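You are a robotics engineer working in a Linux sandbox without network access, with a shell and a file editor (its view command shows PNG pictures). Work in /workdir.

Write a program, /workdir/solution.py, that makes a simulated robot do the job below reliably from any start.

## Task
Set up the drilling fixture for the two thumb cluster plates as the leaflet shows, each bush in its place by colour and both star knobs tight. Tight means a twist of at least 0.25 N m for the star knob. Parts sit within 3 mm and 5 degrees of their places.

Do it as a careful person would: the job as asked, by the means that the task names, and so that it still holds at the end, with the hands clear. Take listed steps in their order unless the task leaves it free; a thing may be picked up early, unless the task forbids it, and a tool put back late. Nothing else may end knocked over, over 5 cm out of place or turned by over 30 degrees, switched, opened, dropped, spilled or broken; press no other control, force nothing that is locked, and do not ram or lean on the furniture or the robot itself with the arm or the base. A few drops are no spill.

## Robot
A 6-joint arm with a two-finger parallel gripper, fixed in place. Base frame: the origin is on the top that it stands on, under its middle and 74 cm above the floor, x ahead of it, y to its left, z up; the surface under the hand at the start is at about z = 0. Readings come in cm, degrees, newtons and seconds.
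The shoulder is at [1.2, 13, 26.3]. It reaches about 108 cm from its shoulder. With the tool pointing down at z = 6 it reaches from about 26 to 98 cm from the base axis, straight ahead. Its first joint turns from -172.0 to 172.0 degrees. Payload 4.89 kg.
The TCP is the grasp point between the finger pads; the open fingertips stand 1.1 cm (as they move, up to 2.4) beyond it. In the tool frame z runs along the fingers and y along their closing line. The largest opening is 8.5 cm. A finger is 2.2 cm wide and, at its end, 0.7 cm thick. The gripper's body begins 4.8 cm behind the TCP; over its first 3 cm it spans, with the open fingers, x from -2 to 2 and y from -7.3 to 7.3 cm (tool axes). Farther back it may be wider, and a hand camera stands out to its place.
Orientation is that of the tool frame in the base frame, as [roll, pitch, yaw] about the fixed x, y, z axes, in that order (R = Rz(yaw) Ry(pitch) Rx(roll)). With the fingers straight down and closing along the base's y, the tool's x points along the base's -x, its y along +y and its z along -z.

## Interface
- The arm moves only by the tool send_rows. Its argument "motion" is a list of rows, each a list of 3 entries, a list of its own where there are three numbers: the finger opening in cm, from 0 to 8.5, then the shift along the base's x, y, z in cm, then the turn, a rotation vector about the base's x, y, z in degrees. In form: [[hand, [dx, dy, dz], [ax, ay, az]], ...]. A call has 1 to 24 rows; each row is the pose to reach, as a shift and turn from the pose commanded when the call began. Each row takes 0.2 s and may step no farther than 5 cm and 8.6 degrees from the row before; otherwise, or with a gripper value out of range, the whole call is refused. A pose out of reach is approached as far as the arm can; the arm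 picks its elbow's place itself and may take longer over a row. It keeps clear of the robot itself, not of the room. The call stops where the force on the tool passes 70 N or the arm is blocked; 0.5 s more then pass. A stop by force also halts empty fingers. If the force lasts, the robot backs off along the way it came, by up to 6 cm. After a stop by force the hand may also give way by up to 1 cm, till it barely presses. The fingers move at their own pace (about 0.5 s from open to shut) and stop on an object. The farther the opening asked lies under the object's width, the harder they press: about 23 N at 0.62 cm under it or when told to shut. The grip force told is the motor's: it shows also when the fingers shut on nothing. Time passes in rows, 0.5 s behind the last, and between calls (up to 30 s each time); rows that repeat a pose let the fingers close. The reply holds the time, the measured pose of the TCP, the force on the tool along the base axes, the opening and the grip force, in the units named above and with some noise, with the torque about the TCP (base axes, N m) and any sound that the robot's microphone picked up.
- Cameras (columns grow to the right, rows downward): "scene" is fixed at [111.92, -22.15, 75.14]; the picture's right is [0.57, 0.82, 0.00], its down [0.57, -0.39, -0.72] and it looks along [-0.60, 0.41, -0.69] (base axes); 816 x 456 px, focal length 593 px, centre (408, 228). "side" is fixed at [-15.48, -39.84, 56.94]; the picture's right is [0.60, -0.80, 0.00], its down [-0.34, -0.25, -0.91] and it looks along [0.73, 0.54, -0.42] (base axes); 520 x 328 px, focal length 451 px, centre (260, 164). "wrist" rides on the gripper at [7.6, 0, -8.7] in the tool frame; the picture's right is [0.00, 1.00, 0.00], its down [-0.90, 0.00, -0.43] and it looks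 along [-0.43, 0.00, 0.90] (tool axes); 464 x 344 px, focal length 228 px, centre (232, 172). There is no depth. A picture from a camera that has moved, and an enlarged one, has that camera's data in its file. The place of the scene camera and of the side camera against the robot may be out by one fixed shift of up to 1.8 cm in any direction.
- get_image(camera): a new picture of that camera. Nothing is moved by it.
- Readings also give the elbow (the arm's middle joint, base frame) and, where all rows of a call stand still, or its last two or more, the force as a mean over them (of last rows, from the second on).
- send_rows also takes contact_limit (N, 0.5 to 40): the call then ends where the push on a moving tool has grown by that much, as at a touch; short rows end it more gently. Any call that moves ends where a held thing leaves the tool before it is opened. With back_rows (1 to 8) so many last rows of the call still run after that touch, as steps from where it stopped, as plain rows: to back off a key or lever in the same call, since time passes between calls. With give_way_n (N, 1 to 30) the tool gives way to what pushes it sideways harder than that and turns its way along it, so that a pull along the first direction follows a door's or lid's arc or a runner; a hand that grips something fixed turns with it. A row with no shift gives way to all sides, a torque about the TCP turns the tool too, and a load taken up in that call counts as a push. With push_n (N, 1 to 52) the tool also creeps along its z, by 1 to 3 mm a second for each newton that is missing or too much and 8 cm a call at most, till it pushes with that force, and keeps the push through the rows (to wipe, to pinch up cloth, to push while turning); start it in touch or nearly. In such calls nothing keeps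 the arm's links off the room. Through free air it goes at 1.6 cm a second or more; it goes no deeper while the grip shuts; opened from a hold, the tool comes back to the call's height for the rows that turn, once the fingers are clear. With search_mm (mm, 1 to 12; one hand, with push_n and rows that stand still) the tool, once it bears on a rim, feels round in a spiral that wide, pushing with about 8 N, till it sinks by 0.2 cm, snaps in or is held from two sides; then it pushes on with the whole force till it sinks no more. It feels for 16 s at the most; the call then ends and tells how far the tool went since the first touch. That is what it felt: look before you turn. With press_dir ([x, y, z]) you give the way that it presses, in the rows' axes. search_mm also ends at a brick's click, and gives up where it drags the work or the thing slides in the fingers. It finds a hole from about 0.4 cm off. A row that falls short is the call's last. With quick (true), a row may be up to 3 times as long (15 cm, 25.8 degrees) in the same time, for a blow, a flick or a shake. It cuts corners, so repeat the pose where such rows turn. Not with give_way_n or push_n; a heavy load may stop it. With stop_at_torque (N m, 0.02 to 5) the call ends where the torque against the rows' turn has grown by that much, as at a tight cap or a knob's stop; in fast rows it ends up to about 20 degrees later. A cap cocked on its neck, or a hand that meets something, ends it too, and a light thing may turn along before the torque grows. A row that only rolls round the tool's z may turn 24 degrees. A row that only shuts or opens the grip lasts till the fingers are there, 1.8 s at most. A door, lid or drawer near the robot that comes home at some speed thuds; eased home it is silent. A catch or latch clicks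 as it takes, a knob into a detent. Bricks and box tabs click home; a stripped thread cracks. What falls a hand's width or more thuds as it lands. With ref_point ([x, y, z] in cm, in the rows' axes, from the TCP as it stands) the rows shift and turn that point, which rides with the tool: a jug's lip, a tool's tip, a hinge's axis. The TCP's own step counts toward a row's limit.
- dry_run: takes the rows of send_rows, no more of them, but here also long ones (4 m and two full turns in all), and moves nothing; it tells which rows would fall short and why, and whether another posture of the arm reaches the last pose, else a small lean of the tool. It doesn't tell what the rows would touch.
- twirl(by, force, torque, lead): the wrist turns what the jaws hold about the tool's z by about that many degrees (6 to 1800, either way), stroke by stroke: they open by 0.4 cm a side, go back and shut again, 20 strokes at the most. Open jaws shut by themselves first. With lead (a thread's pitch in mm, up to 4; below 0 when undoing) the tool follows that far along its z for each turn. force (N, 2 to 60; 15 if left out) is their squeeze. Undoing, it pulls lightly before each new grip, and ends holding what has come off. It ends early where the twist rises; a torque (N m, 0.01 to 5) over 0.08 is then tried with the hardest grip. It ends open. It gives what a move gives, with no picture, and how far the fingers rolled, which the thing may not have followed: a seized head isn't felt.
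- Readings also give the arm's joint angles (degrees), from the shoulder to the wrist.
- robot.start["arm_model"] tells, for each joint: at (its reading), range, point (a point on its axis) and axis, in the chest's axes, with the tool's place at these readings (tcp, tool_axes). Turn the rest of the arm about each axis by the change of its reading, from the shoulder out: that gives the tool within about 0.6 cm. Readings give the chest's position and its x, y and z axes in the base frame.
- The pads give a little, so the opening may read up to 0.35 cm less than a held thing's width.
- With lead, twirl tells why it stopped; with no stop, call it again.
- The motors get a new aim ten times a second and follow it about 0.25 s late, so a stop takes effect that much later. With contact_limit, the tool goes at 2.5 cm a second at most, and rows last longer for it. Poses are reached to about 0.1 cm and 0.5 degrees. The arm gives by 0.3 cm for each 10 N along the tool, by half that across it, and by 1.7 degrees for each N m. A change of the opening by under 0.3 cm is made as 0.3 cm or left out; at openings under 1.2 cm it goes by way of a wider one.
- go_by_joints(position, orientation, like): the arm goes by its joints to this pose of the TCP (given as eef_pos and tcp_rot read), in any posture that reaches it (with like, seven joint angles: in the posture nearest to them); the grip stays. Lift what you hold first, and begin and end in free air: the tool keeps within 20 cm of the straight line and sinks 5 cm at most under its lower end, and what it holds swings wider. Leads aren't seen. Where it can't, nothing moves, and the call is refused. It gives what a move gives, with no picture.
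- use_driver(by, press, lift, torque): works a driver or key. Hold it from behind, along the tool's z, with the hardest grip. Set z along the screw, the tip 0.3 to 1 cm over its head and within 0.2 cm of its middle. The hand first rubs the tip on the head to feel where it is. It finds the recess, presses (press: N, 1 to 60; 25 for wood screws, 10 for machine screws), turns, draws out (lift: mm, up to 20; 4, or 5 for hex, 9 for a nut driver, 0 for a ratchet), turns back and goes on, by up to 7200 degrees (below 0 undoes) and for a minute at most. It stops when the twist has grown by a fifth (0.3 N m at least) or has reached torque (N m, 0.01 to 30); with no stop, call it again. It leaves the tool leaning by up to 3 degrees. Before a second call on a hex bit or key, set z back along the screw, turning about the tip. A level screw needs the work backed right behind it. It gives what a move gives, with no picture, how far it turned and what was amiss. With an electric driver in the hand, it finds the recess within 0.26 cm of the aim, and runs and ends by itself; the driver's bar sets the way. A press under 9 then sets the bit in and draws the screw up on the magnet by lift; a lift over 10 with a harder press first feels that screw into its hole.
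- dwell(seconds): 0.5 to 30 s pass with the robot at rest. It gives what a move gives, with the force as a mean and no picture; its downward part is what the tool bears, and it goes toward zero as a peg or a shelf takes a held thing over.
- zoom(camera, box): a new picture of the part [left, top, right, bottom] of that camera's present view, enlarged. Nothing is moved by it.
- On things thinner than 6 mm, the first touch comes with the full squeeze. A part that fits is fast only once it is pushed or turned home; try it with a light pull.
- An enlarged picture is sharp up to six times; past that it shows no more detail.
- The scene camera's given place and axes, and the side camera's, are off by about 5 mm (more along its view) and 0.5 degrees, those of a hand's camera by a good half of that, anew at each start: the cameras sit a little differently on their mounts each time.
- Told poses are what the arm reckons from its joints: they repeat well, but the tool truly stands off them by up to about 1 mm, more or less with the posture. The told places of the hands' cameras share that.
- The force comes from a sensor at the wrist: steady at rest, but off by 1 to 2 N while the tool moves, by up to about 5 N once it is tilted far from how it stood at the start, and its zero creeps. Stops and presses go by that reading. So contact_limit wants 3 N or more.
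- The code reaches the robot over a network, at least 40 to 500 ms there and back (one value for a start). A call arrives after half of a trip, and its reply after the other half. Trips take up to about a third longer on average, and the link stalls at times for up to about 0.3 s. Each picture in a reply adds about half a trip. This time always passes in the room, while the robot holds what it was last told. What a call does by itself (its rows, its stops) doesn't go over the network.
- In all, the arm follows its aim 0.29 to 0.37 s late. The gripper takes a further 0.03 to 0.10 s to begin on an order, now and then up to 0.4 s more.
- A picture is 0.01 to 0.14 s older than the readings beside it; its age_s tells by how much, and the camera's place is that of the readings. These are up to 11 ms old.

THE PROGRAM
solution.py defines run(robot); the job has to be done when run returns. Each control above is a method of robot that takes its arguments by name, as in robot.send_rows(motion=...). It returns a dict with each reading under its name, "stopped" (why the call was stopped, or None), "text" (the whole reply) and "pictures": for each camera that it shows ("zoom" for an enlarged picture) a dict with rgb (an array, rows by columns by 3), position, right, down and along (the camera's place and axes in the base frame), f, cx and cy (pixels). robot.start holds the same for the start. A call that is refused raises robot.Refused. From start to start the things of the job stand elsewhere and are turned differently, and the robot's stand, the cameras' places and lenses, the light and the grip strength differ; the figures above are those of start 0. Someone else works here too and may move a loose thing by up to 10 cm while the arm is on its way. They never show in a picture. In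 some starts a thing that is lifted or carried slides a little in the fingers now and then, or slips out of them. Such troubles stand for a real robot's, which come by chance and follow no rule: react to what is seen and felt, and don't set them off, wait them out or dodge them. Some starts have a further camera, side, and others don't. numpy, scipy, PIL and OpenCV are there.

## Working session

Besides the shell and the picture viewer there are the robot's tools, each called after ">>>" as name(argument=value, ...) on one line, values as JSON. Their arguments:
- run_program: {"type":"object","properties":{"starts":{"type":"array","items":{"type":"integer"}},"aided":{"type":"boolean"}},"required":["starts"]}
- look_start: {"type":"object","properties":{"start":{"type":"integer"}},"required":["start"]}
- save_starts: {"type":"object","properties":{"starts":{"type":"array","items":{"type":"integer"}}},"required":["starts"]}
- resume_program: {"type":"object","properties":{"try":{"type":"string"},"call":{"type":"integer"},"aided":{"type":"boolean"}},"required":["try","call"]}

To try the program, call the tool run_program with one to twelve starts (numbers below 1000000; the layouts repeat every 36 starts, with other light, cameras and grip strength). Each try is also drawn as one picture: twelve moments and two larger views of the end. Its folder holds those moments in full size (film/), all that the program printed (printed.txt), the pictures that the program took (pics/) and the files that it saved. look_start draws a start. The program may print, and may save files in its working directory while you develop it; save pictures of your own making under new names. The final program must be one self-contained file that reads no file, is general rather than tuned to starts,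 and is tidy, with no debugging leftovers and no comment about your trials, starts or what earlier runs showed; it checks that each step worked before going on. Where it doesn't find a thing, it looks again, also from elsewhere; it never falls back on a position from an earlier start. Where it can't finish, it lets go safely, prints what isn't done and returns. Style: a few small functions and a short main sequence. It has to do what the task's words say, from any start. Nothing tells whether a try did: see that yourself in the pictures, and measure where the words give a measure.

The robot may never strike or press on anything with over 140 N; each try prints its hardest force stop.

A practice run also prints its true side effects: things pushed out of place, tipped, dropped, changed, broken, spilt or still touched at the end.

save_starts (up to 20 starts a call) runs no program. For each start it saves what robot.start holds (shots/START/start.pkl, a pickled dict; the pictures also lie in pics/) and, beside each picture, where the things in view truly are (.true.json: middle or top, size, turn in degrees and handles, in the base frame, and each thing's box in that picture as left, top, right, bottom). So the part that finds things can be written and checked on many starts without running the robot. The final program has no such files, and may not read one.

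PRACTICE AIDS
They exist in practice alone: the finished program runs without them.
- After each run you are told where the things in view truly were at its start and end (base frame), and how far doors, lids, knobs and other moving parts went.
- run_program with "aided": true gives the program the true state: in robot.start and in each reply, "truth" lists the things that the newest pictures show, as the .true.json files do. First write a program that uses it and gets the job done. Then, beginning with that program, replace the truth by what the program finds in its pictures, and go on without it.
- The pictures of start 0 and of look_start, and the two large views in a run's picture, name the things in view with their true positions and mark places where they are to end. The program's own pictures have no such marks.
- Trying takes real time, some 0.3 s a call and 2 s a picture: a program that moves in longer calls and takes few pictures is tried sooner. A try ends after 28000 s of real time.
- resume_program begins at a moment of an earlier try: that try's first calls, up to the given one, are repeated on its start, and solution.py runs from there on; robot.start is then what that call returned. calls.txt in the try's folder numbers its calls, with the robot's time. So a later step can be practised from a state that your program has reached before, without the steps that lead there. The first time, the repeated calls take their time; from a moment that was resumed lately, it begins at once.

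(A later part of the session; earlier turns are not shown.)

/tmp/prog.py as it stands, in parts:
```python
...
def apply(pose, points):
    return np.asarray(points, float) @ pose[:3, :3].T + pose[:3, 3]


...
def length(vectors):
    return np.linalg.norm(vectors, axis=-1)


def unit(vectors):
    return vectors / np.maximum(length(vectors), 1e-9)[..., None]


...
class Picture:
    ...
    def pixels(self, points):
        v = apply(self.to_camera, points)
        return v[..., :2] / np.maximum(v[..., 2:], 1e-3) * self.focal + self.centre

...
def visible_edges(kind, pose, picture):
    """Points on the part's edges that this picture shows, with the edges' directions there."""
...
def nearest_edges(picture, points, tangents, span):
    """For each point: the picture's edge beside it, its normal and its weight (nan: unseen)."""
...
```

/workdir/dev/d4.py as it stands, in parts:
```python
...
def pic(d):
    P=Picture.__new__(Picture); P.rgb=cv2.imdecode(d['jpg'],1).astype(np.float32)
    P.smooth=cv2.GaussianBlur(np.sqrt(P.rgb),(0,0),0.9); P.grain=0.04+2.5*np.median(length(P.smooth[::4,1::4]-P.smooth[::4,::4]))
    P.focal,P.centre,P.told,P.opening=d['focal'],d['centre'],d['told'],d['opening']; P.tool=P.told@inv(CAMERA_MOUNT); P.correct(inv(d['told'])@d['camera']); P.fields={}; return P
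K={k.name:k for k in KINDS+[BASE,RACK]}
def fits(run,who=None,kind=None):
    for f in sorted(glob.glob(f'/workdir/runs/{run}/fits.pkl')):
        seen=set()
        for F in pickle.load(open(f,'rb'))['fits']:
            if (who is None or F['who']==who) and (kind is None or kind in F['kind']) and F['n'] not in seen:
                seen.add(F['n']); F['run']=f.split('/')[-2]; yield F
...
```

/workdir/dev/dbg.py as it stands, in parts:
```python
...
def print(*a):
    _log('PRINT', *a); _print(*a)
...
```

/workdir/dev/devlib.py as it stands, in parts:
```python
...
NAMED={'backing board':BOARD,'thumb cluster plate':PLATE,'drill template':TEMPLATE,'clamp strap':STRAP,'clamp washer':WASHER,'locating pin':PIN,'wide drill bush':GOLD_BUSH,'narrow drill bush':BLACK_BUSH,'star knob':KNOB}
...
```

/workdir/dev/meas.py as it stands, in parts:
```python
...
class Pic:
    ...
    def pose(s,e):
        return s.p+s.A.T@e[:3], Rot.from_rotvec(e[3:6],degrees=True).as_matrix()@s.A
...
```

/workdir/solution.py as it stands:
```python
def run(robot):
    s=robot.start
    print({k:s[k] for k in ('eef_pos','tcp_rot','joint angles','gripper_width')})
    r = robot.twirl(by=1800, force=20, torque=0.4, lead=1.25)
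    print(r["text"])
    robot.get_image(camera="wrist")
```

View /tmp/d.png

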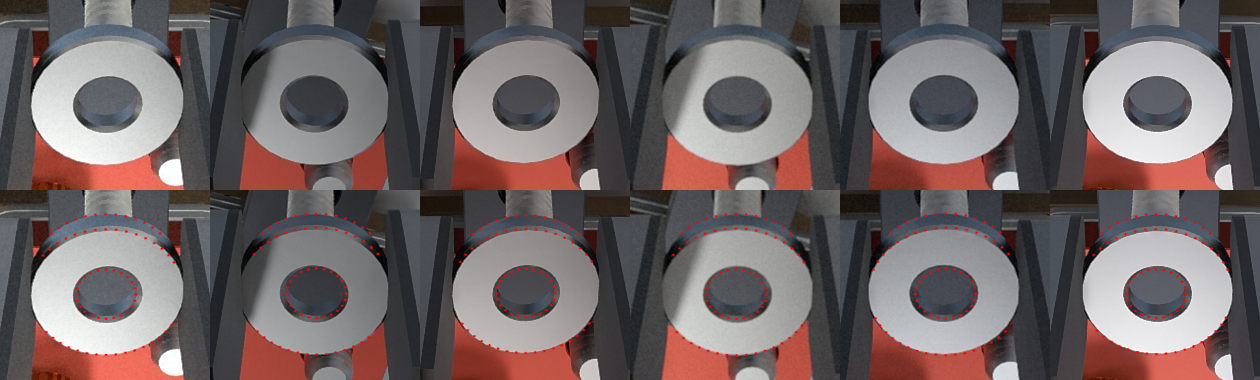

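```bash
cd /workdir/dev; cat > d5.py <<'EOF'
from d4 import *
import collections
R=collections.defaultdict(list)
for f in sorted(glob.glob('/workdir/runs/013_*/fits.pkl')):
    D=pickle.load(open(f,'rb')); T=dict(D['truth']); Fs=D['fits']
    last=D['truth'][-1][1]; last=last['things'] if isinstance(last,dict) else last
    allt=[t for n,tt in D['truth'][len(D['truth'])//3:] for t in (tt['things'] if isinstance(tt,dict) else tt) if t['name']=='locating pin' and t['centre'][2]<2.9]
    loc=apply(inv(D['fixture']),[t['centre'] for t in allt])[:,:2]; e=np.array([p-PIN_HOLES[int(p[0]>0)] for p in loc]); ferr=-(e[loc[:,0]>0].mean(0)+e[loc[:,0]<0].mean(0))/2
    print(f.split('/')[-2],'fixture est - true (fx frame)',ferr)
    ferr=D['fixture'][:3,:2]@ferr
    for i,F in enumerate(Fs):
        if F['who']=='look_in_hand' and F['kind']=='fixture base' and F['share']>.3:
            L,Fr=Fs[i-2],Fs[i-1]; k=K[L['kind']]; tt=T[L['n']]; tt=tt['things'] if isinstance(tt,dict) else tt
            m=apply(L['pose'],k.middle); c=min((np.array(t['centre']) for t in tt if NAMED.get(t['name']) is k),key=lambda c:length(c-m),default=None)
            if c is None or length(c-m)>.6: continue
            Rt=pic(L['pics'][0]).tool[:3,:3]*[1,1,-1]
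            b=(F['pose']-D['fixture'])[:3,3]+ferr
            R[k.name].append(np.r_[(apply(L['guess'],k.middle)-c)@Rt,(m-c)@Rt,(apply(Fr['pose'],k.middle)-c)@Rt,(m-c-ferr)@Rt,(m-c-b)@Rt])
print('guess xyz | level xyz | free xyz | level-fixture xy | level-baseSeen xy')
for k,v in R.items():
    v=np.array(v)[:,[0,1,2,3,4,6,7,8,9,10,12,13]]; print(k[:12].ljust(12),len(v),v.mean(0),'\n',' '*14,v.std(0))
EOF
python3 d5.py
```

```text
013_start0 fixture est - true (fx frame) [-0.17  0.05]
013_start1 fixture est - true (fx frame) [-0.07 -0.02]
013_start11 fixture est - true (fx frame) [0.02 0.03]
013_start14 fixture est - true (fx frame) [0.08 0.01]
013_start15 fixture est - true (fx frame) [ 0.08 -0.05]
013_start2 fixture est - true (fx frame) [-0.04 -0.09]
013_start3 fixture est - true (fx frame) [-0.02  0.05]
013_start4 fixture est - true (fx frame) [0.01 0.01]
013_start5 fixture est - true (fx frame) [-0.07 -0.03]
013_start7 fixture est - true (fx frame) [-0.21  0.03]
013_start8 fixture est - true (fx frame) [-0.03 -0.02]
013_start9 fixture est - true (fx frame) [0.03 0.01]
guess xyz | level xyz | free xyz | level-fixture xy | level-baseSeen xy
locating pin 24 [ 0.04 -0.    0.    0.05 -0.    0.07 -0.   -0.09  0.02 -0.01  0.04  0.01] 
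                [0.12 0.04 0.07 0.09 0.04 0.19 0.04 0.25 0.06 0.04 0.07 0.04]
backing boar 13 [-0.   -0.02 -0.02  0.02 -0.03  0.01 -0.03 -0.04  0.02 -0.03  0.04 -0.03] 
                [0.11 0.05 0.03 0.07 0.04 0.06 0.04 0.04 0.03 0.03 0.06 0.06]
thumb cluste 18 [ 0.03 -0.02 -0.04  0.03 -0.01  0.03 -0.01 -0.05  0.01 -0.01  0.04  0.01] 
                [0.09 0.05 0.04 0.07 0.04 0.07 0.04 0.04 0.04 0.03 0.08 0.03]
drill templa 13 [-0.02 -0.    0.01  0.02 -0.01  0.01 -0.01 -0.03  0.   -0.    0.08  0.03] 
                [0.09 0.05 0.03 0.05 0.04 0.05 0.04 0.03 0.03 0.04 0.05 0.06]
gold bush    14 [ 0.07  0.   -0.01  0.05 -0.02  0.13 -0.02  0.08  0.04 -0.01  0.05  0.01] 
                [0.09 0.07 0.04 0.04 0.03 0.05 0.04 0.05 0.05 0.04 0.06 0.03]
black bush   13 [ 0.02 -0.   -0.02  0.02 -0.    0.04 -0.01 -0.01  0.03 -0.    0.02  0.02] 
                [0.09 0.07 0.03 0.05 0.06 0.07 0.06 0.06 0.03 0.05 0.03 0.06]
clamp strap  12 [ 0.02  0.   -0.02  0.01 -0.   -0.01 -0.   -0.06 -0.02  0.    0.03  0.01] 
                [0.08 0.06 0.06 0.03 0.04 0.05 0.04 0.04 0.02 0.04 0.08 0.04]
clamp washer 12 [ 0.08 -0.01 -0.05  0.01 -0.01 -0.03 -0.02 -0.11 -0.02 -0.01  0.02  0.  ] 
                [0.08 0.06 0.04 0.04 0.04 0.11 0.04 0.15 0.03 0.03 0.08 0.04]
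star knob    13 [ 0.08  0.01 -0.02  0.03 -0.   -0.01 -0.   -0.1   0.   -0.    0.    0.01] 
                [0.11 0.05 0.03 0.06 0.04 0.07 0.05 0.04 0.04 0.03 0.06 0.03]
```

```bash
cd /workdir/dev; cat > d6.py <<'EOF'
from d4 import *
import collections
for name in ['washer','gold','black','knob','pin']:
    R=collections.defaultdict(list)
    for F in list(fits('013_*','look_in_hand',name))+list(fits('013_*','pick',name)):
        if F['share']<.6: continue
        k=K[F['kind']]; P=pic(F['pics'][0]); pose=F['pose']
        pts,tan=visible_edges(k,pose,P); w=apply(pose,pts)
        e,n,wt=nearest_edges(P,w,tan@pose[:3,:3].T,0.1)
        out=unit(pts*[1,1,0]); g=((P.pixels(apply(pose,pts+0.01*out))-P.pixels(w))*n).sum(1)/0.01
        d=((e-P.pixels(w))*n).sum(1)/g
        eye=apply(inv(pose),P.eye); face=out[:,:2]@unit(eye[:2])
        for p,t,dd,ww,f in zip(pts,tan,d,wt,face):
            if ww>.5: R[('side' if t[2] else 'z%.2f'%p[2],round(length(p[:2]),2 if k is not KNOB else 0),'near' if f>.5 else 'far' if f<-.5 else 'mid')].append(dd)
    print(name,'; '.join('%s r%s %s n%d %.3f(%.2f)'%(*k,len(v),np.median(v),np.std(v)) for k,v in sorted(R.items()) if len(v)>25))
EOF
python3 d6.py
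```

```text
washer side r1.12 mid n63 -0.034(0.03); z0.00 r1.12 near n244 -0.012(0.03); z0.40 r0.44 far n192 0.047(0.04); z0.40 r0.44 mid n192 0.041(0.03); z0.40 r0.44 near n192 0.039(0.03); z0.40 r1.12 far n377 0.000(0.02); z0.40 r1.12 mid n211 -0.014(0.02); z0.40 r1.12 near n381 -0.014(0.03)
gold side r0.97 mid n48 -0.027(0.03); side r0.98 mid n132 -0.025(0.03); z0.10 r0.56 near n179 0.017(0.03); z1.00 r0.98 near n449 0.014(0.02); z1.90 r0.39 far n231 0.031(0.01); z1.90 r0.39 mid n232 0.010(0.01); z1.90 r0.39 near n232 -0.010(0.01); z1.90 r0.97 mid n30 -0.018(0.01); z1.90 r0.98 far n452 0.000(0.01); z1.90 r0.98 mid n221 -0.021(0.01); z1.90 r0.98 near n457 -0.028(0.03)
black side r0.97 mid n60 0.014(0.01); side r0.98 mid n168 0.015(0.01); z0.10 r0.56 near n224 0.004(0.14); z1.00 r0.98 mid n38 0.008(0.04); z1.00 r0.98 near n517 0.014(1.89); z1.90 r0.29 far n241 0.019(0.23); z1.90 r0.29 mid n256 0.000(0.06); z1.90 r0.29 near n256 -0.022(0.21); z1.90 r0.97 mid n38 0.012(0.07); z1.90 r0.98 far n502 -0.005(0.16); z1.90 r0.98 mid n279 0.003(0.06); z1.90 r0.98 near n518 -0.031(0.18)
knob z0.00 r1.0 near n177 -0.004(0.07); z1.30 r2.0 mid n55 0.001(0.04); z1.30 r2.0 near n1079 -0.006(0.02); z2.60 r2.0 far n1009 -0.026(0.03); z2.60 r2.0 mid n819 -0.014(0.02); z2.60 r2.0 near n1021 -0.005(0.02)
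pin side r0.5 mid n1326 -0.001(0.01); z0.15 r0.5 mid n140 0.002(0.03); z0.15 r0.5 near n384 -0.035(0.02); z4.80 r0.35 far n374 -0.003(0.01); z4.80 r0.35 mid n326 -0.003(0.01); z4.80 r0.35 near n384 -0.001(0.01)
```

```bash
cd /workdir; ls; ls dev; cat dev/mk.sh; wc -l dev/p*_*.py; cat dev/p1_arm.py dev/p2_pic.py
```

```text
dev
leaf.py
lg.sh
montage.py
pics
runs
shots
solution.py
start0
tr.py
c1.py
c10.py
c11.py
c12.py
c13.py
c14.py
c15.py
c16.py
c17.py
c18.py
c19.py
c2.py
c3.py
c4.py
c5.py
c6.py
c7.py
c8.py
c9.py
cal.pkl
d1.py
d3.py
d4.py
d5.py
d6.py
dbg.py
devlib.py
e0.npy
e1.py
e2.py
e3.py
e4.py
m1.py
m2.py
m3.py
m4.py
m5.py
meas.py
mk.sh
p1_arm.py
p2_pic.py
p3_parts.py
p4_see.py
p5_bench.py
p6_plan.py
p7_do.py
p9_main.py
x0.py
#!/bin/bash
cd /workdir/dev
cat p[0-9]_*.py > /tmp/final.py
if [ "$1" = final ]; then cp /tmp/final.py ../solution.py; else cat /tmp/final.py dbg.py $2 > ../solution.py; fi
python3 -c "import ast;ast.parse(open('/workdir/solution.py').read())"; wc -l /tmp/final.py; python3 --version
  182 dev/p1_arm.py
  145 dev/p2_pic.py
  128 dev/p3_parts.py
  182 dev/p4_see.py
  132 dev/p5_bench.py
  142 dev/p6_plan.py
  262 dev/p7_do.py
   39 dev/p9_main.py
 1212 total
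"""Sets up the drilling fixture for the two thumb cluster plates, as its leaflet shows.

Lengths are in cm, angles in degrees, poses are 4x4 matrices. The fixture's frame has x along
the base, y toward the leaflet and z = 0 on the bench. A part's frame lies under its middle.
"""
from functools import cache
from itertools import product

import cv2
import numpy as np
from scipy.ndimage import map_coordinates
from scipy.optimize import least_squares
from scipy.spatial.transform import Rotation


class Trouble(Exception):
    """A step did not work."""


# ---------------------------------------------------------------- geometry

def frame(x=0.0, y=0.0, z=0.0, yaw=0.0, pitch=0.0):
    a, b = np.radians([yaw, pitch])
    ca, sa, cb, sb = np.cos(a), np.sin(a), np.cos(b), np.sin(b)
    return np.array([[ca * cb, -sa, ca * sb, x], [sa * cb, ca, sa * sb, y],
                     [-sb, 0, cb, z], [0, 0, 0, 1.0]])


def twist(shift, turn):
    pose = np.eye(4)
    pose[:3, :3] = Rotation.from_rotvec(turn, degrees=True).as_matrix()
    pose[:3, 3] = shift
    return pose


def turn_of(pose):
    return Rotation.from_matrix(pose[:3, :3]).as_rotvec(degrees=True)


def inv(pose):
    return np.linalg.inv(pose)


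def apply(pose, points):
    return np.asarray(points, float) @ pose[:3, :3].T + pose[:3, 3]


def raised(pose, height):
    return frame(z=height) @ pose


def at_height(pose, z):
    return raised(pose, z - pose[2, 3])


def length(vectors):
    return np.linalg.norm(vectors, axis=-1)


def unit(vectors):
    return vectors / np.maximum(length(vectors), 1e-9)[..., None]


def wrap(angle, period=360.0):
    return (angle + period / 2) % period - period / 2


def bearing(vector):
    return np.degrees(np.arctan2(vector[1], vector[0]))


def apart(a, b):
    return length(a[:2, 3] - b[:2, 3])


def tilt_of(pose):
    return np.degrees(np.arccos(np.clip(pose[2, 2], -1, 1)))


# ---------------------------------------------------------------- the arm

DOWN = np.diag([-1.0, 1.0, -1.0, 1.0])
SHOULDER = np.array([6.0, 0.0, 26.3])
UPPER_ARM, FOREARM, WRIST_ASIDE, WRIST_LINK, HAND_LENGTH = 42.5, 39.2, 13.35, 10.0, 24.2
CAMERA_MOUNT = np.array([[0, -0.9028, -0.4301, 7.644], [1, 0, 0, 0.0],
                         [0, -0.4301, 0.9028, -8.6], [0, 0, 0, 1]])
MAX_OPENING = 8.5


def tip_reach(opening):
    """How far the fingertips stand beyond the TCP."""
    return np.interp(opening, [0, 1, 2, 3, 4, 5.6, 7, 8.5],
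                     [2.39, 2.42, 2.41, 2.36, 2.23, 1.97, 1.61, 1.09])


def posture(tool):
    """The arm's heading, its stretch from shoulder to wrist, and the last joint's angle."""
    wrist = tool[:3, 3] - HAND_LENGTH * tool[:3, 2] - SHOULDER
    aside = np.degrees(np.arcsin(min(1.0, WRIST_ASIDE / length(wrist[:2]))))
    heading = bearing(wrist) - aside
    ahead, left = frame(yaw=heading)[:3, :2].T
    link = unit(np.cross(left, tool[:3, 2]))
    joint = wrist + WRIST_LINK * link
    roll = bearing([tool[:3, 1] @ np.cross(tool[:3, 2], link), -tool[:3, 1] @ link])
    return heading, np.hypot(joint @ ahead, joint[2]), roll


def in_reach(tool, spare=0.5):
    _, stretch, roll = posture(tool)
    return 14.8 < stretch < UPPER_ARM + FOREARM - spare and abs(roll) < 170


def coordinates(tool):
    """Position, lean and yaw; the yaw is counted on so that the last joint stays in range."""
    axis = np.cross([0, 0, -1.0], tool[:3, 2])
    lean = unit(axis) * tilt_of(tool @ DOWN)
    yaw = bearing((twist(np.zeros(3), -lean) @ tool @ DOWN)[:, 0])
    heading, _, roll = posture(tool)
    return np.r_[tool[:3, 3], lean, heading - roll + wrap(yaw - heading + roll)]


def from_coordinates(c):
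    return twist(c[:3], c[3:6]) @ frame(yaw=c[6]) @ DOWN


def rows_through(poses, step, turn=8.2):
    """Poses at most one row apart, from the first of these through the others."""
    rows = []
    for a, b in zip(poses, poses[1:]):
        a, b = coordinates(a), coordinates(b)
        d = b - a
        count = max(1, int(np.ceil(max(length(d[:3]) / step, length(d[3:]) / turn))))
        rows += [from_coordinates(a + d * (i + 1) / count) for i in range(count)]
    return rows


class Arm:
    """Moves the arm by absolute poses, and keeps its latest readings."""

    def __init__(self, robot):
        self.robot = robot
        self.read(robot.start)
        self.opening = min(MAX_OPENING, self.width)

    def read(self, reply):
        turn = Rotation.from_euler("xyz", reply["tcp_rot"], degrees=True)
        self.pose = twist(reply["eef_pos"], turn.as_rotvec(degrees=True))
        self.width, self.text = reply["gripper_width"], reply.get("text", "")
        return reply.get("stopped")

    def motion(self, poses):
        return [[float(self.opening), (p[:3, 3] - self.pose[:3, 3]).tolist(),
                 turn_of(p @ inv(self.pose)).tolist()] for p in poses]

    def send(self, rows, **options):
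        return self.read(self.robot.send_rows(motion=self.motion(rows), **options))

    def glide(self, goal, step, **options):
        """Goes straight to a pose; returns why it stopped on the way, if it did."""
        for _ in range(8):
            rows = rows_through([self.pose, goal], step)
            batch = rows[:20] if len(rows) > 22 else rows + rows[-1:]
            stopped = self.send(batch, **options)
            if stopped or "out of reach" in self.text:
                return stopped or "out of reach"
            if len(rows) <= 22:
                return None
        return "no headway"

    def move(self, goal, step=4.8):
        stopped = self.glide(goal, step)
        if stopped:
            raise Trouble(f"a move was stopped ({stopped})")

    def grip(self, opening):
        self.opening = min(MAX_OPENING, opening)
        self.send([self.pose] * 2)

    def can_follow(self, *poses):
        """Asks the robot whether it gets through these poses."""
        rows = rows_through([self.pose, *poses], 60.0, 90.0)
        return "fall short" not in self.robot.dry_run(motion=self.motion(rows[:24]))["text"]

# ---------------------------------------------------------------- pictures

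FOCAL, PICTURE = 227.5, np.array([464, 344])
CLEAR_ROWS = 205            # above this row the open fingers hide nothing


def sample(image, pixels):
    return cv2.remap(image, pixels.astype(np.float32), None, cv2.INTER_LINEAR,
                     borderMode=cv2.BORDER_REPLICATE)


class Picture:
    """A picture of the hand camera, with the tool's pose and opening at that moment."""

    def __init__(self, data, opening, mount_error):
        self.rgb = data["rgb"].astype(np.float32)
        self.smooth = cv2.GaussianBlur(np.sqrt(self.rgb), (0, 0), 0.9)
        self.grain = 0.04 + 2.5 * np.median(length(self.smooth[::4, 1::4] - self.smooth[::4, ::4]))
        self.focal, self.centre = data["f"], np.array([data["cx"], data["cy"]]) - 0.5
        axes = Rotation.from_matrix(np.array([data["right"], data["down"], data["along"]]).T)
        self.told = twist(data["position"], axes.as_rotvec(degrees=True))
        self.tool = self.told @ inv(CAMERA_MOUNT)
        self.opening = opening
        self.correct(mount_error)

    def correct(self, mount_error):
        self.camera = self.told @ mount_error
        self.eye, self.to_camera = self.camera[:3, 3], inv(self.camera)

    def pixels(self, points):
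        v = apply(self.to_camera, points)
        return v[..., :2] / np.maximum(v[..., 2:], 1e-3) * self.focal + self.centre

    def inside(self, pixels, margin=1):
        size = np.array(self.rgb.shape[1::-1])
        return ((pixels >= margin) & (pixels <= size - 1 - margin)).all(-1)

    def shifted(self, point, z):
        """The point at height z that is seen where this one is."""
        return self.eye + (point - self.eye) * (z - self.eye[2]) / (point[2] - self.eye[2])

    def colours(self, points):
        return sample(self.rgb, self.pixels(points).reshape(-1, points.shape[-2], 2)).reshape(points.shape)


class Camera:
    """The hand camera, with the error of its mount and the bench's colour in this light."""

    def __init__(self, arm):
        self.arm, self.error, self.bench = arm, np.eye(4), None

    def take(self, *box):
        reply = self.arm.robot.zoom(camera="wrist", box=[float(side) for side in box])
        return Picture(reply["pictures"]["zoom"], self.arm.width, self.error)

    def ahead(self):
        return self.take(94, 0, 370, CLEAR_ROWS)

    def wide(self):
        return [self.take(0, 0, 276, CLEAR_ROWS), self.take(188, 0, 464, CLEAR_ROWS)]

    def close_up(self, kind, pose):
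        """A picture that is enlarged to this part and a margin round it."""
        points = apply(inv(self.arm.pose @ CAMERA_MOUNT @ self.error) @ pose, kind.hull)
        pixels = points[:, :2] / points[:, 2:] * FOCAL + PICTURE / 2
        size = (np.ptp(pixels, axis=0) + 3.0 * FOCAL / points[:, 2].mean()) / PICTURE
        half = PICTURE / 2 * np.clip(size.max(), 0.25, 1)
        middle = np.clip((pixels.min(0) + pixels.max(0)) / 2, half, PICTURE - half)
        return self.take(*(middle - half), *(middle + half))


def viewpoint(point, distance, yaw, lean):
    """The tool's pose from which the camera has this point amid its clear rows."""
    tool = frame(yaw=yaw, pitch=lean) @ DOWN
    sight = unit(np.array([0, (CLEAR_ROWS - PICTURE[1]) / 2 / FOCAL, 1]))
    return frame(*(point - apply(tool @ CAMERA_MOUNT, distance * sight))) @ tool


def bench_colour(pictures):
    """The logarithm of the blue bench's colour in this light."""
    c = np.log(np.vstack([p.rgb[::3, ::3].reshape(-1, 3) for p in pictures]) + 4)
    blue = c[:, 2] - c[:, 0]
    return np.median(c[(blue > 0.22) & (blue < 0.9) & (c[:, 1] > 3.8)], axis=0)


def colour_classes(rgb, bench):
    """How well each colour fits each class, from 0 to 1; the bench serves as the reference."""
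    def over(value, limit, soft):
        return np.clip((value - limit) / soft + 0.5, 0, 1)
    red, green, blue = np.moveaxis(np.log(rgb + 4) - bench, -1, 0)
    warm = (red - blue) / (bench[2] - bench[0])         # 0 on the bench, 1 on neutral grey
    olive = green - (red + blue) / 2
    neutral = 1 - over(warm, 1.55, 0.3)
    dark = neutral * np.maximum(over(warm, 0.28, 0.2) * over(-green, 0.36, 0.2),
                                over(-green, 0.85, 0.3))
    coloured = (1 - neutral) * (1 - over(-green, 1.7, 0.4))
    yellow = coloured * over(olive, 0.115, 0.05)
    crimson = coloured * over(-olive, 0.17, 0.1)
    grey = neutral * over(warm, 0.48, 0.25) * (1 - dark)
    return {"dark": dark, "grey": grey, "yellow": yellow, "red": crimson,
            "gold": np.maximum(yellow, over(warm, 1.15, 0.2) * over(green, 0.3, 0.2)),
            "wood": np.clip(coloured - yellow - crimson, 0, 1),
            "bench": np.clip(neutral - dark - grey, 0, 1)}


class TopView:
    """Pictures laid flat on a level plane, and sorted into colour classes."""

    def __init__(self, pictures, bench, centre, size, scale):
        self.pictures, self.pose, self.scale = pictures, centre, scale
        self.size = np.round(np.array(size) * scale).astype(int)
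        points = self.points(np.stack(np.meshgrid(*map(np.arange, self.size)), -1))
        self.rgb = np.zeros(points.shape, np.float32)
        self.source = np.full(points.shape[:2], -1)
        steepest = np.full(points.shape[:2], 0.55)
        for i, picture in enumerate(pictures):
            steep = unit(picture.eye - points)[..., 2]
            take = picture.inside(picture.pixels(points)) & (steep > steepest)
            self.rgb[take] = picture.colours(points)[take]
            self.source[take], steepest[take] = i, steep[take]
        self.seen = (self.source >= 0).astype(np.float32)
        classes = colour_classes(cv2.GaussianBlur(self.rgb, (0, 0), 0.7), bench)
        self.classes = {name: (c * self.seen).astype(np.float32) for name, c in classes.items()}

    def points(self, cells):
        xy = (np.asarray(cells) - (self.size - 1) / 2) / self.scale
        return apply(self.pose, np.concatenate([xy, np.zeros_like(xy[..., :1])], -1))

    def cells(self, points):
        return apply(inv(self.pose), points)[..., :2] * self.scale + (self.size - 1) / 2


    def share(self, colour, point, radius):
        """How much of the surroundings of this point has this colour."""
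        spots = self.cells(point + np.c_[ring(radius), np.zeros(len(ring(radius)))])
        return float(sample(self.classes[colour], spots[None]).mean())

    def shows(self, points):
        cells = self.cells(points)
        return bool(((cells > 0) & (cells < self.size - 1)).all() and sample(self.seen, cells[None]).all())

    def picture_at(self, point):
        column, row = np.round(self.cells(point)).astype(int)
        return self.pictures[self.source[row, column]] if self.shows(point[None]) else None
```

```bash
cd /workdir; cat dev/p3_parts.py dev/p4_see.py
```

```text
# ---------------------------------------------------------------- the parts

def ring(radius, x=0.0, y=0.0):
    angles = np.linspace(0, 2 * np.pi, 48 if np.max(radius) > 0.7 else 24, endpoint=False)
    return np.c_[x + radius * np.cos(angles), y + radius * np.sin(angles)]


def oblong(long, wide, corner, x=0.0, y=0.0, spacing=0.25):
    """The outline of a rectangle with round corners, anticlockwise."""
    points = []
    for i, (sx, sy) in enumerate([(1, 1), (-1, 1), (-1, -1), (1, -1)]):
        angles = np.radians(90 * i + np.linspace(0, 90, 5))
        points += list(np.c_[sx * (long / 2 - corner) + corner * np.cos(angles),
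                             sy * (wide / 2 - corner) + corner * np.sin(angles)])
    points = np.array(points + points[:1])
    run = np.r_[0, np.cumsum(length(np.diff(points, axis=0)))]
    at = np.linspace(0, run[-1], int(run[-1] / spacing), endpoint=False)
    return np.c_[x + np.interp(at, run, points[:, 0]), y + np.interp(at, run, points[:, 1])]


def star():
    angles = np.arange(0, 360, 3.0)
    radius = np.interp(abs(wrap(angles, 60)), [9, 12, 15, 18, 21, 24, 30],
                       [2.0, 1.965, 1.865, 1.755, 1.686, 1.641, 1.611])
    return radius[:, None] * np.c_[np.cos(np.radians(angles)), np.sin(np.radians(angles))]


def surface(solids, spacing=0.35):
    """Points all over the walls and tops of some upright prisms."""
    points = []
    for outline, bottom, top in solids:
        for z in np.linspace(bottom, top, int((top - bottom) / 0.6) + 2):
            points += [(x, y, z) for x, y in outline]
        polygon = outline.astype(np.float32)
        grid = product(*(np.arange(a, b, spacing) for a, b in zip(outline.min(0), outline.max(0))))
        points += [(x, y, top) for x, y in grid if cv2.pointPolygonTest(polygon, (x, y), False) > 0]
    return np.array(points)


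def sheet(corner, side, other_side, spacing=0.7):
    """Points all over a parallelogram."""
    u, v = (np.linspace(0, 1, int(length(np.array(s)) / spacing) + 2) for s in (side, other_side))
    return corner + np.array(list(product(u, v))) @ np.array([side, other_side])


class Kind:
    """A kind of part: stacked prisms (outline, bottom, top) and the holes in its top face.

    order: the order of its symmetry about z, 0 for a round part
    sides: how it can be gripped: the fingers' turn, their opening, the side's half length
    flank: the heights between which the pads should bear
    tilts: the other tilts at which it can come to rest
    """

    def __init__(self, name, colour, solids, holes, order, sides=(), flank=None, tilts=()):
        self.name, self.colour, self.solids, self.holes = name, colour, solids, holes
        self.order, self.sides, self.flank, self.tilts = order, sides, flank, tilts
        self.height = solids[-1][2]
        self.middle = np.array([0, 0, self.height / 2])
        self.outline = max((s[0] for s in solids), key=lambda o: length(o).max())
        self.half, self.radius = self.outline.max(0), length(self.outline).max()
        self.hull = np.vstack([np.c_[o, np.full(len(o), z)] for o, *zs in solids for z in zs])
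        self.skin = surface(solids)
        self.marks = [(hole, self.height) for hole in holes]


class Part:
    """A part on the bench, or one in the hand: then with its pose in the tool's frame."""

    def __init__(self, kind, pose, width=0.0):
        self.kind, self.pose, self.width = kind, pose, width
        self.middle = apply(pose, kind.middle)


PIN_HOLES = [(-5.6, 1.4), (5.4, -1.3)]
GOLD_HOLES = [(-3.6, -1.3), (3.0, 1.3)]
BLACK_HOLES = [(-1.4, 1.3), (0.8, -1.3)]
KEY_HOLES = [(-3.5, 1.0), (-1.4, -0.9), (0.8, 1.0), (3.0, -0.9), (5.5, 1.2)]
STUDS = [(-9.8, 0.0), (9.8, 0.0)]
RACK_SPOTS = list(product((-6, -2, 2, 6), (-2.2, 2.2)))
BASE_TOP, STUD_TOP, PIN_TOP, PITCH_MM = 1.7, 6.8, 5.2, 1.25

BASE = Kind("fixture base", "grey", [(oblong(27.2, 9.6, 0.5), 0, BASE_TOP)],
            [ring(0.53, *p) for p in PIN_HOLES], 1)
BASE.marks += [(ring(0.31, *p), STUD_TOP) for p in STUDS]
BASE.skin = surface(BASE.solids + [(ring(0.4, *p), BASE_TOP, STUD_TOP) for p in STUDS]
                    + [(oblong(1.5, 3.2, 0.1, x, 0), BASE_TOP, 4.9) for x in (-12.4, 12.4)]
                    + [(ring(0.7, *p), BASE_TOP, 2.3) for p in product((-12.3, 12.3), (-3.6, 3.6))])
RACK = Kind("rack", "wood", [(oblong(16.0, 8.4, 0.5), 0, 1.4)], [], 2)
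PLATE_STAND = surface([(oblong(1.2, 9.0, 0.1, x, 0), -1.4, 0) for x in (-4.5, 4.5)])

LONG_SIDES = [(0, 5.6, 7), (180, 5.6, 7)]
PIN = Kind("locating pin", "grey", [(ring(0.5), 0.15, 4.3), (ring(0.35), 4.79, 4.8)], [],
           0, [(0, 1.0, 0)], (2.6, 4.2), (90,))
BOARD = Kind("backing board", "wood", [(oblong(15.6, 5.6, 0.05), 0, 0.9)],
             [ring(0.54, *p) for p in PIN_HOLES], 1, LONG_SIDES, (0, 0.9))
PLATE = Kind("thumb cluster plate", "grey", [(oblong(15.6, 5.6, 0.8), 0, 0.3)],
             [ring(0.54, *p) for p in PIN_HOLES] + [oblong(1.4, 1.4, 0.02, *p) for p in KEY_HOLES],
             1, LONG_SIDES, (-0.25, 0.3))
TEMPLATE = Kind("drill template", "red", [(oblong(15.6, 5.6, 0.4), 0, 1.0)],
                [ring(0.54, *p) for p in PIN_HOLES]
                + [ring(0.62, *p) for p in GOLD_HOLES + BLACK_HOLES], 1, LONG_SIDES, (0, 1.0))
BUSH_BODY = [(ring(0.56), 0.1, 1.0), (ring(0.975), 1.0, 1.9)]
BUSH_GRIP = 0, [(0, 1.95, 0)], (0.85, 1.9), (63, 90)
GOLD_BUSH = Kind("gold bush", "gold", BUSH_BODY, [ring(0.39)], *BUSH_GRIP)
BLACK_BUSH = Kind("black bush", "dark", BUSH_BODY, [ring(0.29)], *BUSH_GRIP)
STRAP = Kind("clamp strap", "dark", [(oblong(6.4, 2.2, 0.3, spacing=0.2), 0, 1.0)], [ring(0.49)],
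             2, [(0, 2.2, 2.8), (90, 6.4, 0.8)], (0, 1.0))
WASHER = Kind("clamp washer", "grey", [(ring(1.125), 0, 0.4)], [ring(0.44)],
              0, [(0, 2.25, 0)], (-0.2, 0.4))
KNOB = Kind("star knob", "yellow", [(ring(1.1), 0, 1.3), (star(), 1.3, 2.6)], [],
            6, [(0, 3.75, 0.72)], (1.2, 2.6))
KINDS = [TEMPLATE, BOARD, PLATE, KNOB, STRAP, GOLD_BUSH, BLACK_BUSH, WASHER, PIN]
FOOT_ON_RACK = {PIN: 0.6, GOLD_BUSH: 0.6, BLACK_BUSH: 0.6, WASHER: 2.0}

# The leaflet's steps: the part, the places, its foot's height there, and the height of the
# pin, stud or rim that its foot meets on the way down.
LEAFLET = [(PIN, PIN_HOLES, 0.4, 1.8),
           (BOARD, [(0, 0)], 1.8, PIN_TOP),
           (PLATE, [(0, 0)], 2.7, PIN_TOP),
           (PLATE, [(0, 0)], 3.0, PIN_TOP),
           (TEMPLATE, [(0, 0)], 3.3, PIN_TOP),
           (GOLD_BUSH, GOLD_HOLES, 3.4, 4.3),
           (BLACK_BUSH, BLACK_HOLES, 3.4, 4.3),
           (STRAP, STUDS, 4.3, STUD_TOP),
           (WASHER, STUDS, 5.3, STUD_TOP),
           (KNOB, STUDS, 5.7, STUD_TOP)]

# ---------------------------------------------------------------- finding parts in pictures

def silhouette(kind, yaw, scale):
    """A filter that weighs a part's top face against a band around it."""
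    half = int((kind.radius + 1.0) * scale)
    face, whole = np.zeros((2, 2 * half + 1, 2 * half + 1), np.uint8)

    def draw(image, outline, value):
        cells = outline @ frame(yaw=yaw)[:2, :2].T * scale + half
        cv2.fillPoly(image, [np.round(cells * 16).astype(np.int32)], value, shift=4)
    draw(whole, kind.outline, 1)
    draw(face, kind.outline, 1)
    for hole in kind.holes:
        draw(face, hole, 0)
    distance = cv2.distanceTransform(1 - whole, cv2.DIST_L2, 5) / scale
    band = (distance > 0.15) & (distance < 0.8)
    face = cv2.erode(face, np.ones((2, 2), np.uint8))
    return (face / face.sum()).astype(np.float32), (band / band.sum()).astype(np.float32)


def sightings(view, kind, least=0.45):
    """Places in a top view that look like this part, as (score, pose), the best first."""
    mask = view.classes[kind.colour]
    period = {0: 1, 1: 180, 2: 180, 6: 60}[kind.order]
    yaws = np.arange(0, period, 4 if kind.radius > 5 else 10)
    best, best_yaw = np.zeros_like(mask), np.zeros_like(mask)
    for yaw in yaws:
        face, band = silhouette(kind, yaw, view.scale)
        score = cv2.filter2D(mask, -1, face - band, borderType=cv2.BORDER_CONSTANT)
        best_yaw[score > best] = yaw
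        best = np.maximum(best, score)
    found = []
    while best.max() > least and len(found) < 12:
        row, column = np.unravel_index(best.argmax(), best.shape)
        pose = view.pose @ frame(yaw=best_yaw[row, column])
        pose[:3, 3] = view.points([column, row])
        found.append((float(best.max()), pose, view.pictures[max(view.source[row, column], 0)]))
        cv2.circle(best, (int(column), int(row)), int((kind.half[1] + 0.9) * view.scale), 0, -1)
    return found


def finger_boxes(opening):
    """Boxes (low corner, high corner) round the finger on the tool's +y side, and the palm."""
    y, tip = opening / 2, tip_reach(opening)
    return np.array([[(-1.1, y, tip - 3.8), (1.1, y + 0.7, tip)],
                     [(-0.8, y + 0.7, tip - 3.8), (0.8, y + 1.35, tip - 0.7)],
                     [(-1.5, y, tip - 6.2), (1.5, y + 3.1, tip - 3.5)],
                     [(-1.95, 0, -9.0), (1.95, 6.3 + opening / 8.5, tip - 6.2)]])


def behind_fingers(picture, points):
    eye, points = apply(inv(picture.tool), picture.eye), apply(inv(picture.tool), points)
    points[:, 1] = abs(points[:, 1])
    boxes = finger_boxes(picture.opening)[:3] + np.array([-0.15, 0.15])[:, None]
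    along = (boxes[None] - eye) / (points - eye + 1e-9)[:, None, None]
    enter, leave = along.min(2).max(2), along.max(2).min(2)
    return ((enter < leave) & (enter < 1) & (leave > 0)).any(1)


def visible_edges(kind, pose, picture):
    """Points on the part's edges that this picture shows, with the edges' directions there."""
    eye = apply(inv(pose), picture.eye)
    points, tangents = [], []

    def add(outline, z, shown=slice(None)):
        along = unit(np.roll(outline, -1, 0) - np.roll(outline, 1, 0))
        points.append(np.c_[outline, np.full(len(outline), z)][shown])
        tangents.append(np.c_[along, np.zeros(len(along))][shown])
    for outline, bottom, top in kind.solids:
        along = np.roll(outline, -1, 0) - np.roll(outline, 1, 0)
        facing = (unit(along[:, ::-1] * [1, -1]) * (eye[:2] - outline)).sum(1)
        wall = facing / length(eye) * (top - bottom) > 0.12
        if kind is not PIN or top == kind.height:
            add(outline, top, (facing > 0) | (eye[2] > top))
        add(outline, bottom, wall | (eye[2] < bottom))
        if kind.order == 0 and wall.any():
            aside = np.degrees(np.arccos(min(1.0, outline[0, 0] / length(eye[:2]))))
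            for side, z in product((-aside, aside), np.arange(bottom + 0.1, top, 0.15)):
                points.append([apply(frame(yaw=bearing(eye) + side), [outline[0, 0], 0, z])])
                tangents.append([[0, 0, 1.0]])
    for outline, z in kind.marks:
        add(outline, z, np.full(len(outline), eye[2] > z))
    points, tangents = np.vstack(points), np.vstack(tangents)
    shown = ~behind_fingers(picture, apply(pose, points))
    rays = points[:, None] + unit(eye - points)[:, None] * np.arange(0.1, 4, 0.12)[:, None]
    for outline, bottom, top in kind.solids if len(kind.solids) > 1 else []:
        within = length(rays[..., :2]) < length(outline).min() - 0.03
        shown &= ~(within & (rays[..., 2] > bottom) & (rays[..., 2] < top)).any(1)
    return points[shown], tangents[shown]


def across(picture, points, tangents):
    """The directions in the picture that are square to these edges."""
    return unit(picture.pixels(points + 0.01 * tangents) - picture.pixels(points))[:, ::-1] * [1, -1]


def best_shift(kind, pose, pictures, span):
    """The level shift, span at most, that lays most of the part's edges on those in the pictures."""
    grid = np.linspace(-span, span, 17)
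    shifts = np.array(list(product(grid, grid, [0])))
    votes = np.zeros(len(shifts))
    for picture in pictures:
        points, tangents = visible_edges(kind, pose, picture)
        if len(points):
            points = apply(pose, points)
            pixels = picture.pixels(points + shifts[:, None])
            width = max(1.0, span / 8 * picture.focal / length(points - picture.eye).mean())
            side = width * across(picture, points, tangents @ pose[:3, :3].T)
            contrast = length(sample(picture.smooth, pixels + side) - sample(picture.smooth, pixels - side))
            votes += (contrast / (contrast + 6 * picture.grain)).sum(1)
    return shifts[np.argmax(votes * (1 - 0.02 * length(shifts) / span))]


def nearest_edges(picture, points, tangents, span):
    """For each point: the picture's edge beside it, its normal and its weight (nan: unseen)."""
    pixels, normals = picture.pixels(points), across(picture, points, tangents)
    reach = max(2.5, span * picture.focal / length(points - picture.eye).mean())
    steps = np.arange(-np.ceil(reach) - 1, np.ceil(reach) + 1.1, 0.5)
    lines = pixels[:, None] + steps[:, None] * normals[:, None]
    profile = np.stack([map_coordinates(picture.smooth[..., c], lines.T[::-1], order=1).T
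                        for c in range(3)], -1)
    slope, steps = length(profile[:, 2:] - profile[:, :-2]), steps[1:-1]
    peak = (slope[:, 1:-1] >= slope[:, :-2]) & (slope[:, 1:-1] > slope[:, 2:])
    merit = peak * np.sqrt(slope[:, 1:-1]) * np.exp(-0.7 * (steps[1:-1] / reach) ** 2)
    row, at = np.arange(len(points)), merit.argmax(1) + 1
    before, strength, after = slope[row, at - 1], slope[row, at], slope[row, at + 1]
    offset = steps[at] + 0.25 * (before - after) / np.minimum(before - 2 * strength + after, -1e-6)
    weight = np.clip((strength - picture.grain) / (2 * picture.grain), 0, 1) * peak[row, at - 1]
    weight[~picture.inside(pixels, 3)] = np.nan
    return pixels + offset[:, None] * normals, normals, weight


LYING = (1, 1, 0, 0, 0, 10)             # how freely a fit may shift (cm) and turn (degrees)
FREE = (0.5, 0.5, 0.5, 6, 6, 6)


def fit(kind, pose, pictures, freedom=LYING, span=0.4, mount_freedom=(0,) * 6):
    """Moves a part, about its middle and along the base's axes, till its edges lie on those in
    the pictures. Returns its pose and the share of its edges that were found there."""
    if span > 0.25:
        pose = frame(*best_shift(kind, pose, pictures, span)) @ pose
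    centre = frame(*apply(pose, kind.middle))
    mount = inv(pictures[0].told) @ pictures[0].camera
    spread = np.r_[freedom, mount_freedom].astype(float)
    free = np.flatnonzero(spread)

    def settle(x):
        change = np.zeros(12)
        change[free] = x * spread[free]
        for picture in pictures if any(mount_freedom) else []:
            picture.correct(mount @ twist(change[6:9], change[9:]))
        return centre @ twist(change[:3], change[3:6]) @ inv(centre) @ pose

    def misses(x, seen):
        moved = settle(x)
        return np.concatenate([((p.pixels(apply(moved, points)) - edges) * normals).sum(1)
                               for p, points, edges, normals, _ in seen])
    x, share = np.zeros(len(free)), 0.0
    for span in np.geomspace(max(0.12, span / 2), 0.04, 6):
        moved, seen = settle(x), []
        for p in pictures:
            points, tangents = visible_edges(kind, moved, p)
            if len(points):
                seen.append((p, points, *nearest_edges(
                    p, apply(moved, points), tangents @ moved[:3, :3].T, span)))
        weights = np.concatenate([s[4] for s in seen] + [[]])
        if np.isfinite(weights).sum() < 12:
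            return pose, 0.0
        pixel = length(centre[:3, 3] - pictures[0].eye) / pictures[0].focal
        miss = misses(x, seen)
        slopes = np.array([misses(x + 1e-3 * e, seen) - miss for e in np.eye(len(x))]).T / 1e-3
        step = np.zeros(len(x))
        for soft in np.array([0.8, 0.5, 0.3, 0.3]) * max(span / pixel, 2.0):
            w = np.nan_to_num(weights) / (1 + ((miss + slopes @ step) / soft) ** 2) ** 2
            w *= (pixel / 0.05) ** 2 / max(1.0, len(w) / 100)
            step = -np.linalg.solve(slopes.T @ (w[:, None] * slopes) + 0.05 * np.eye(len(x)),
                                    slopes.T @ (w * miss) + 0.05 * x)
        x = x + step
        share = np.nanmean(weights * (abs(miss + slopes @ step) < max(1.0, 0.035 / pixel)))
    return settle(x), share
```

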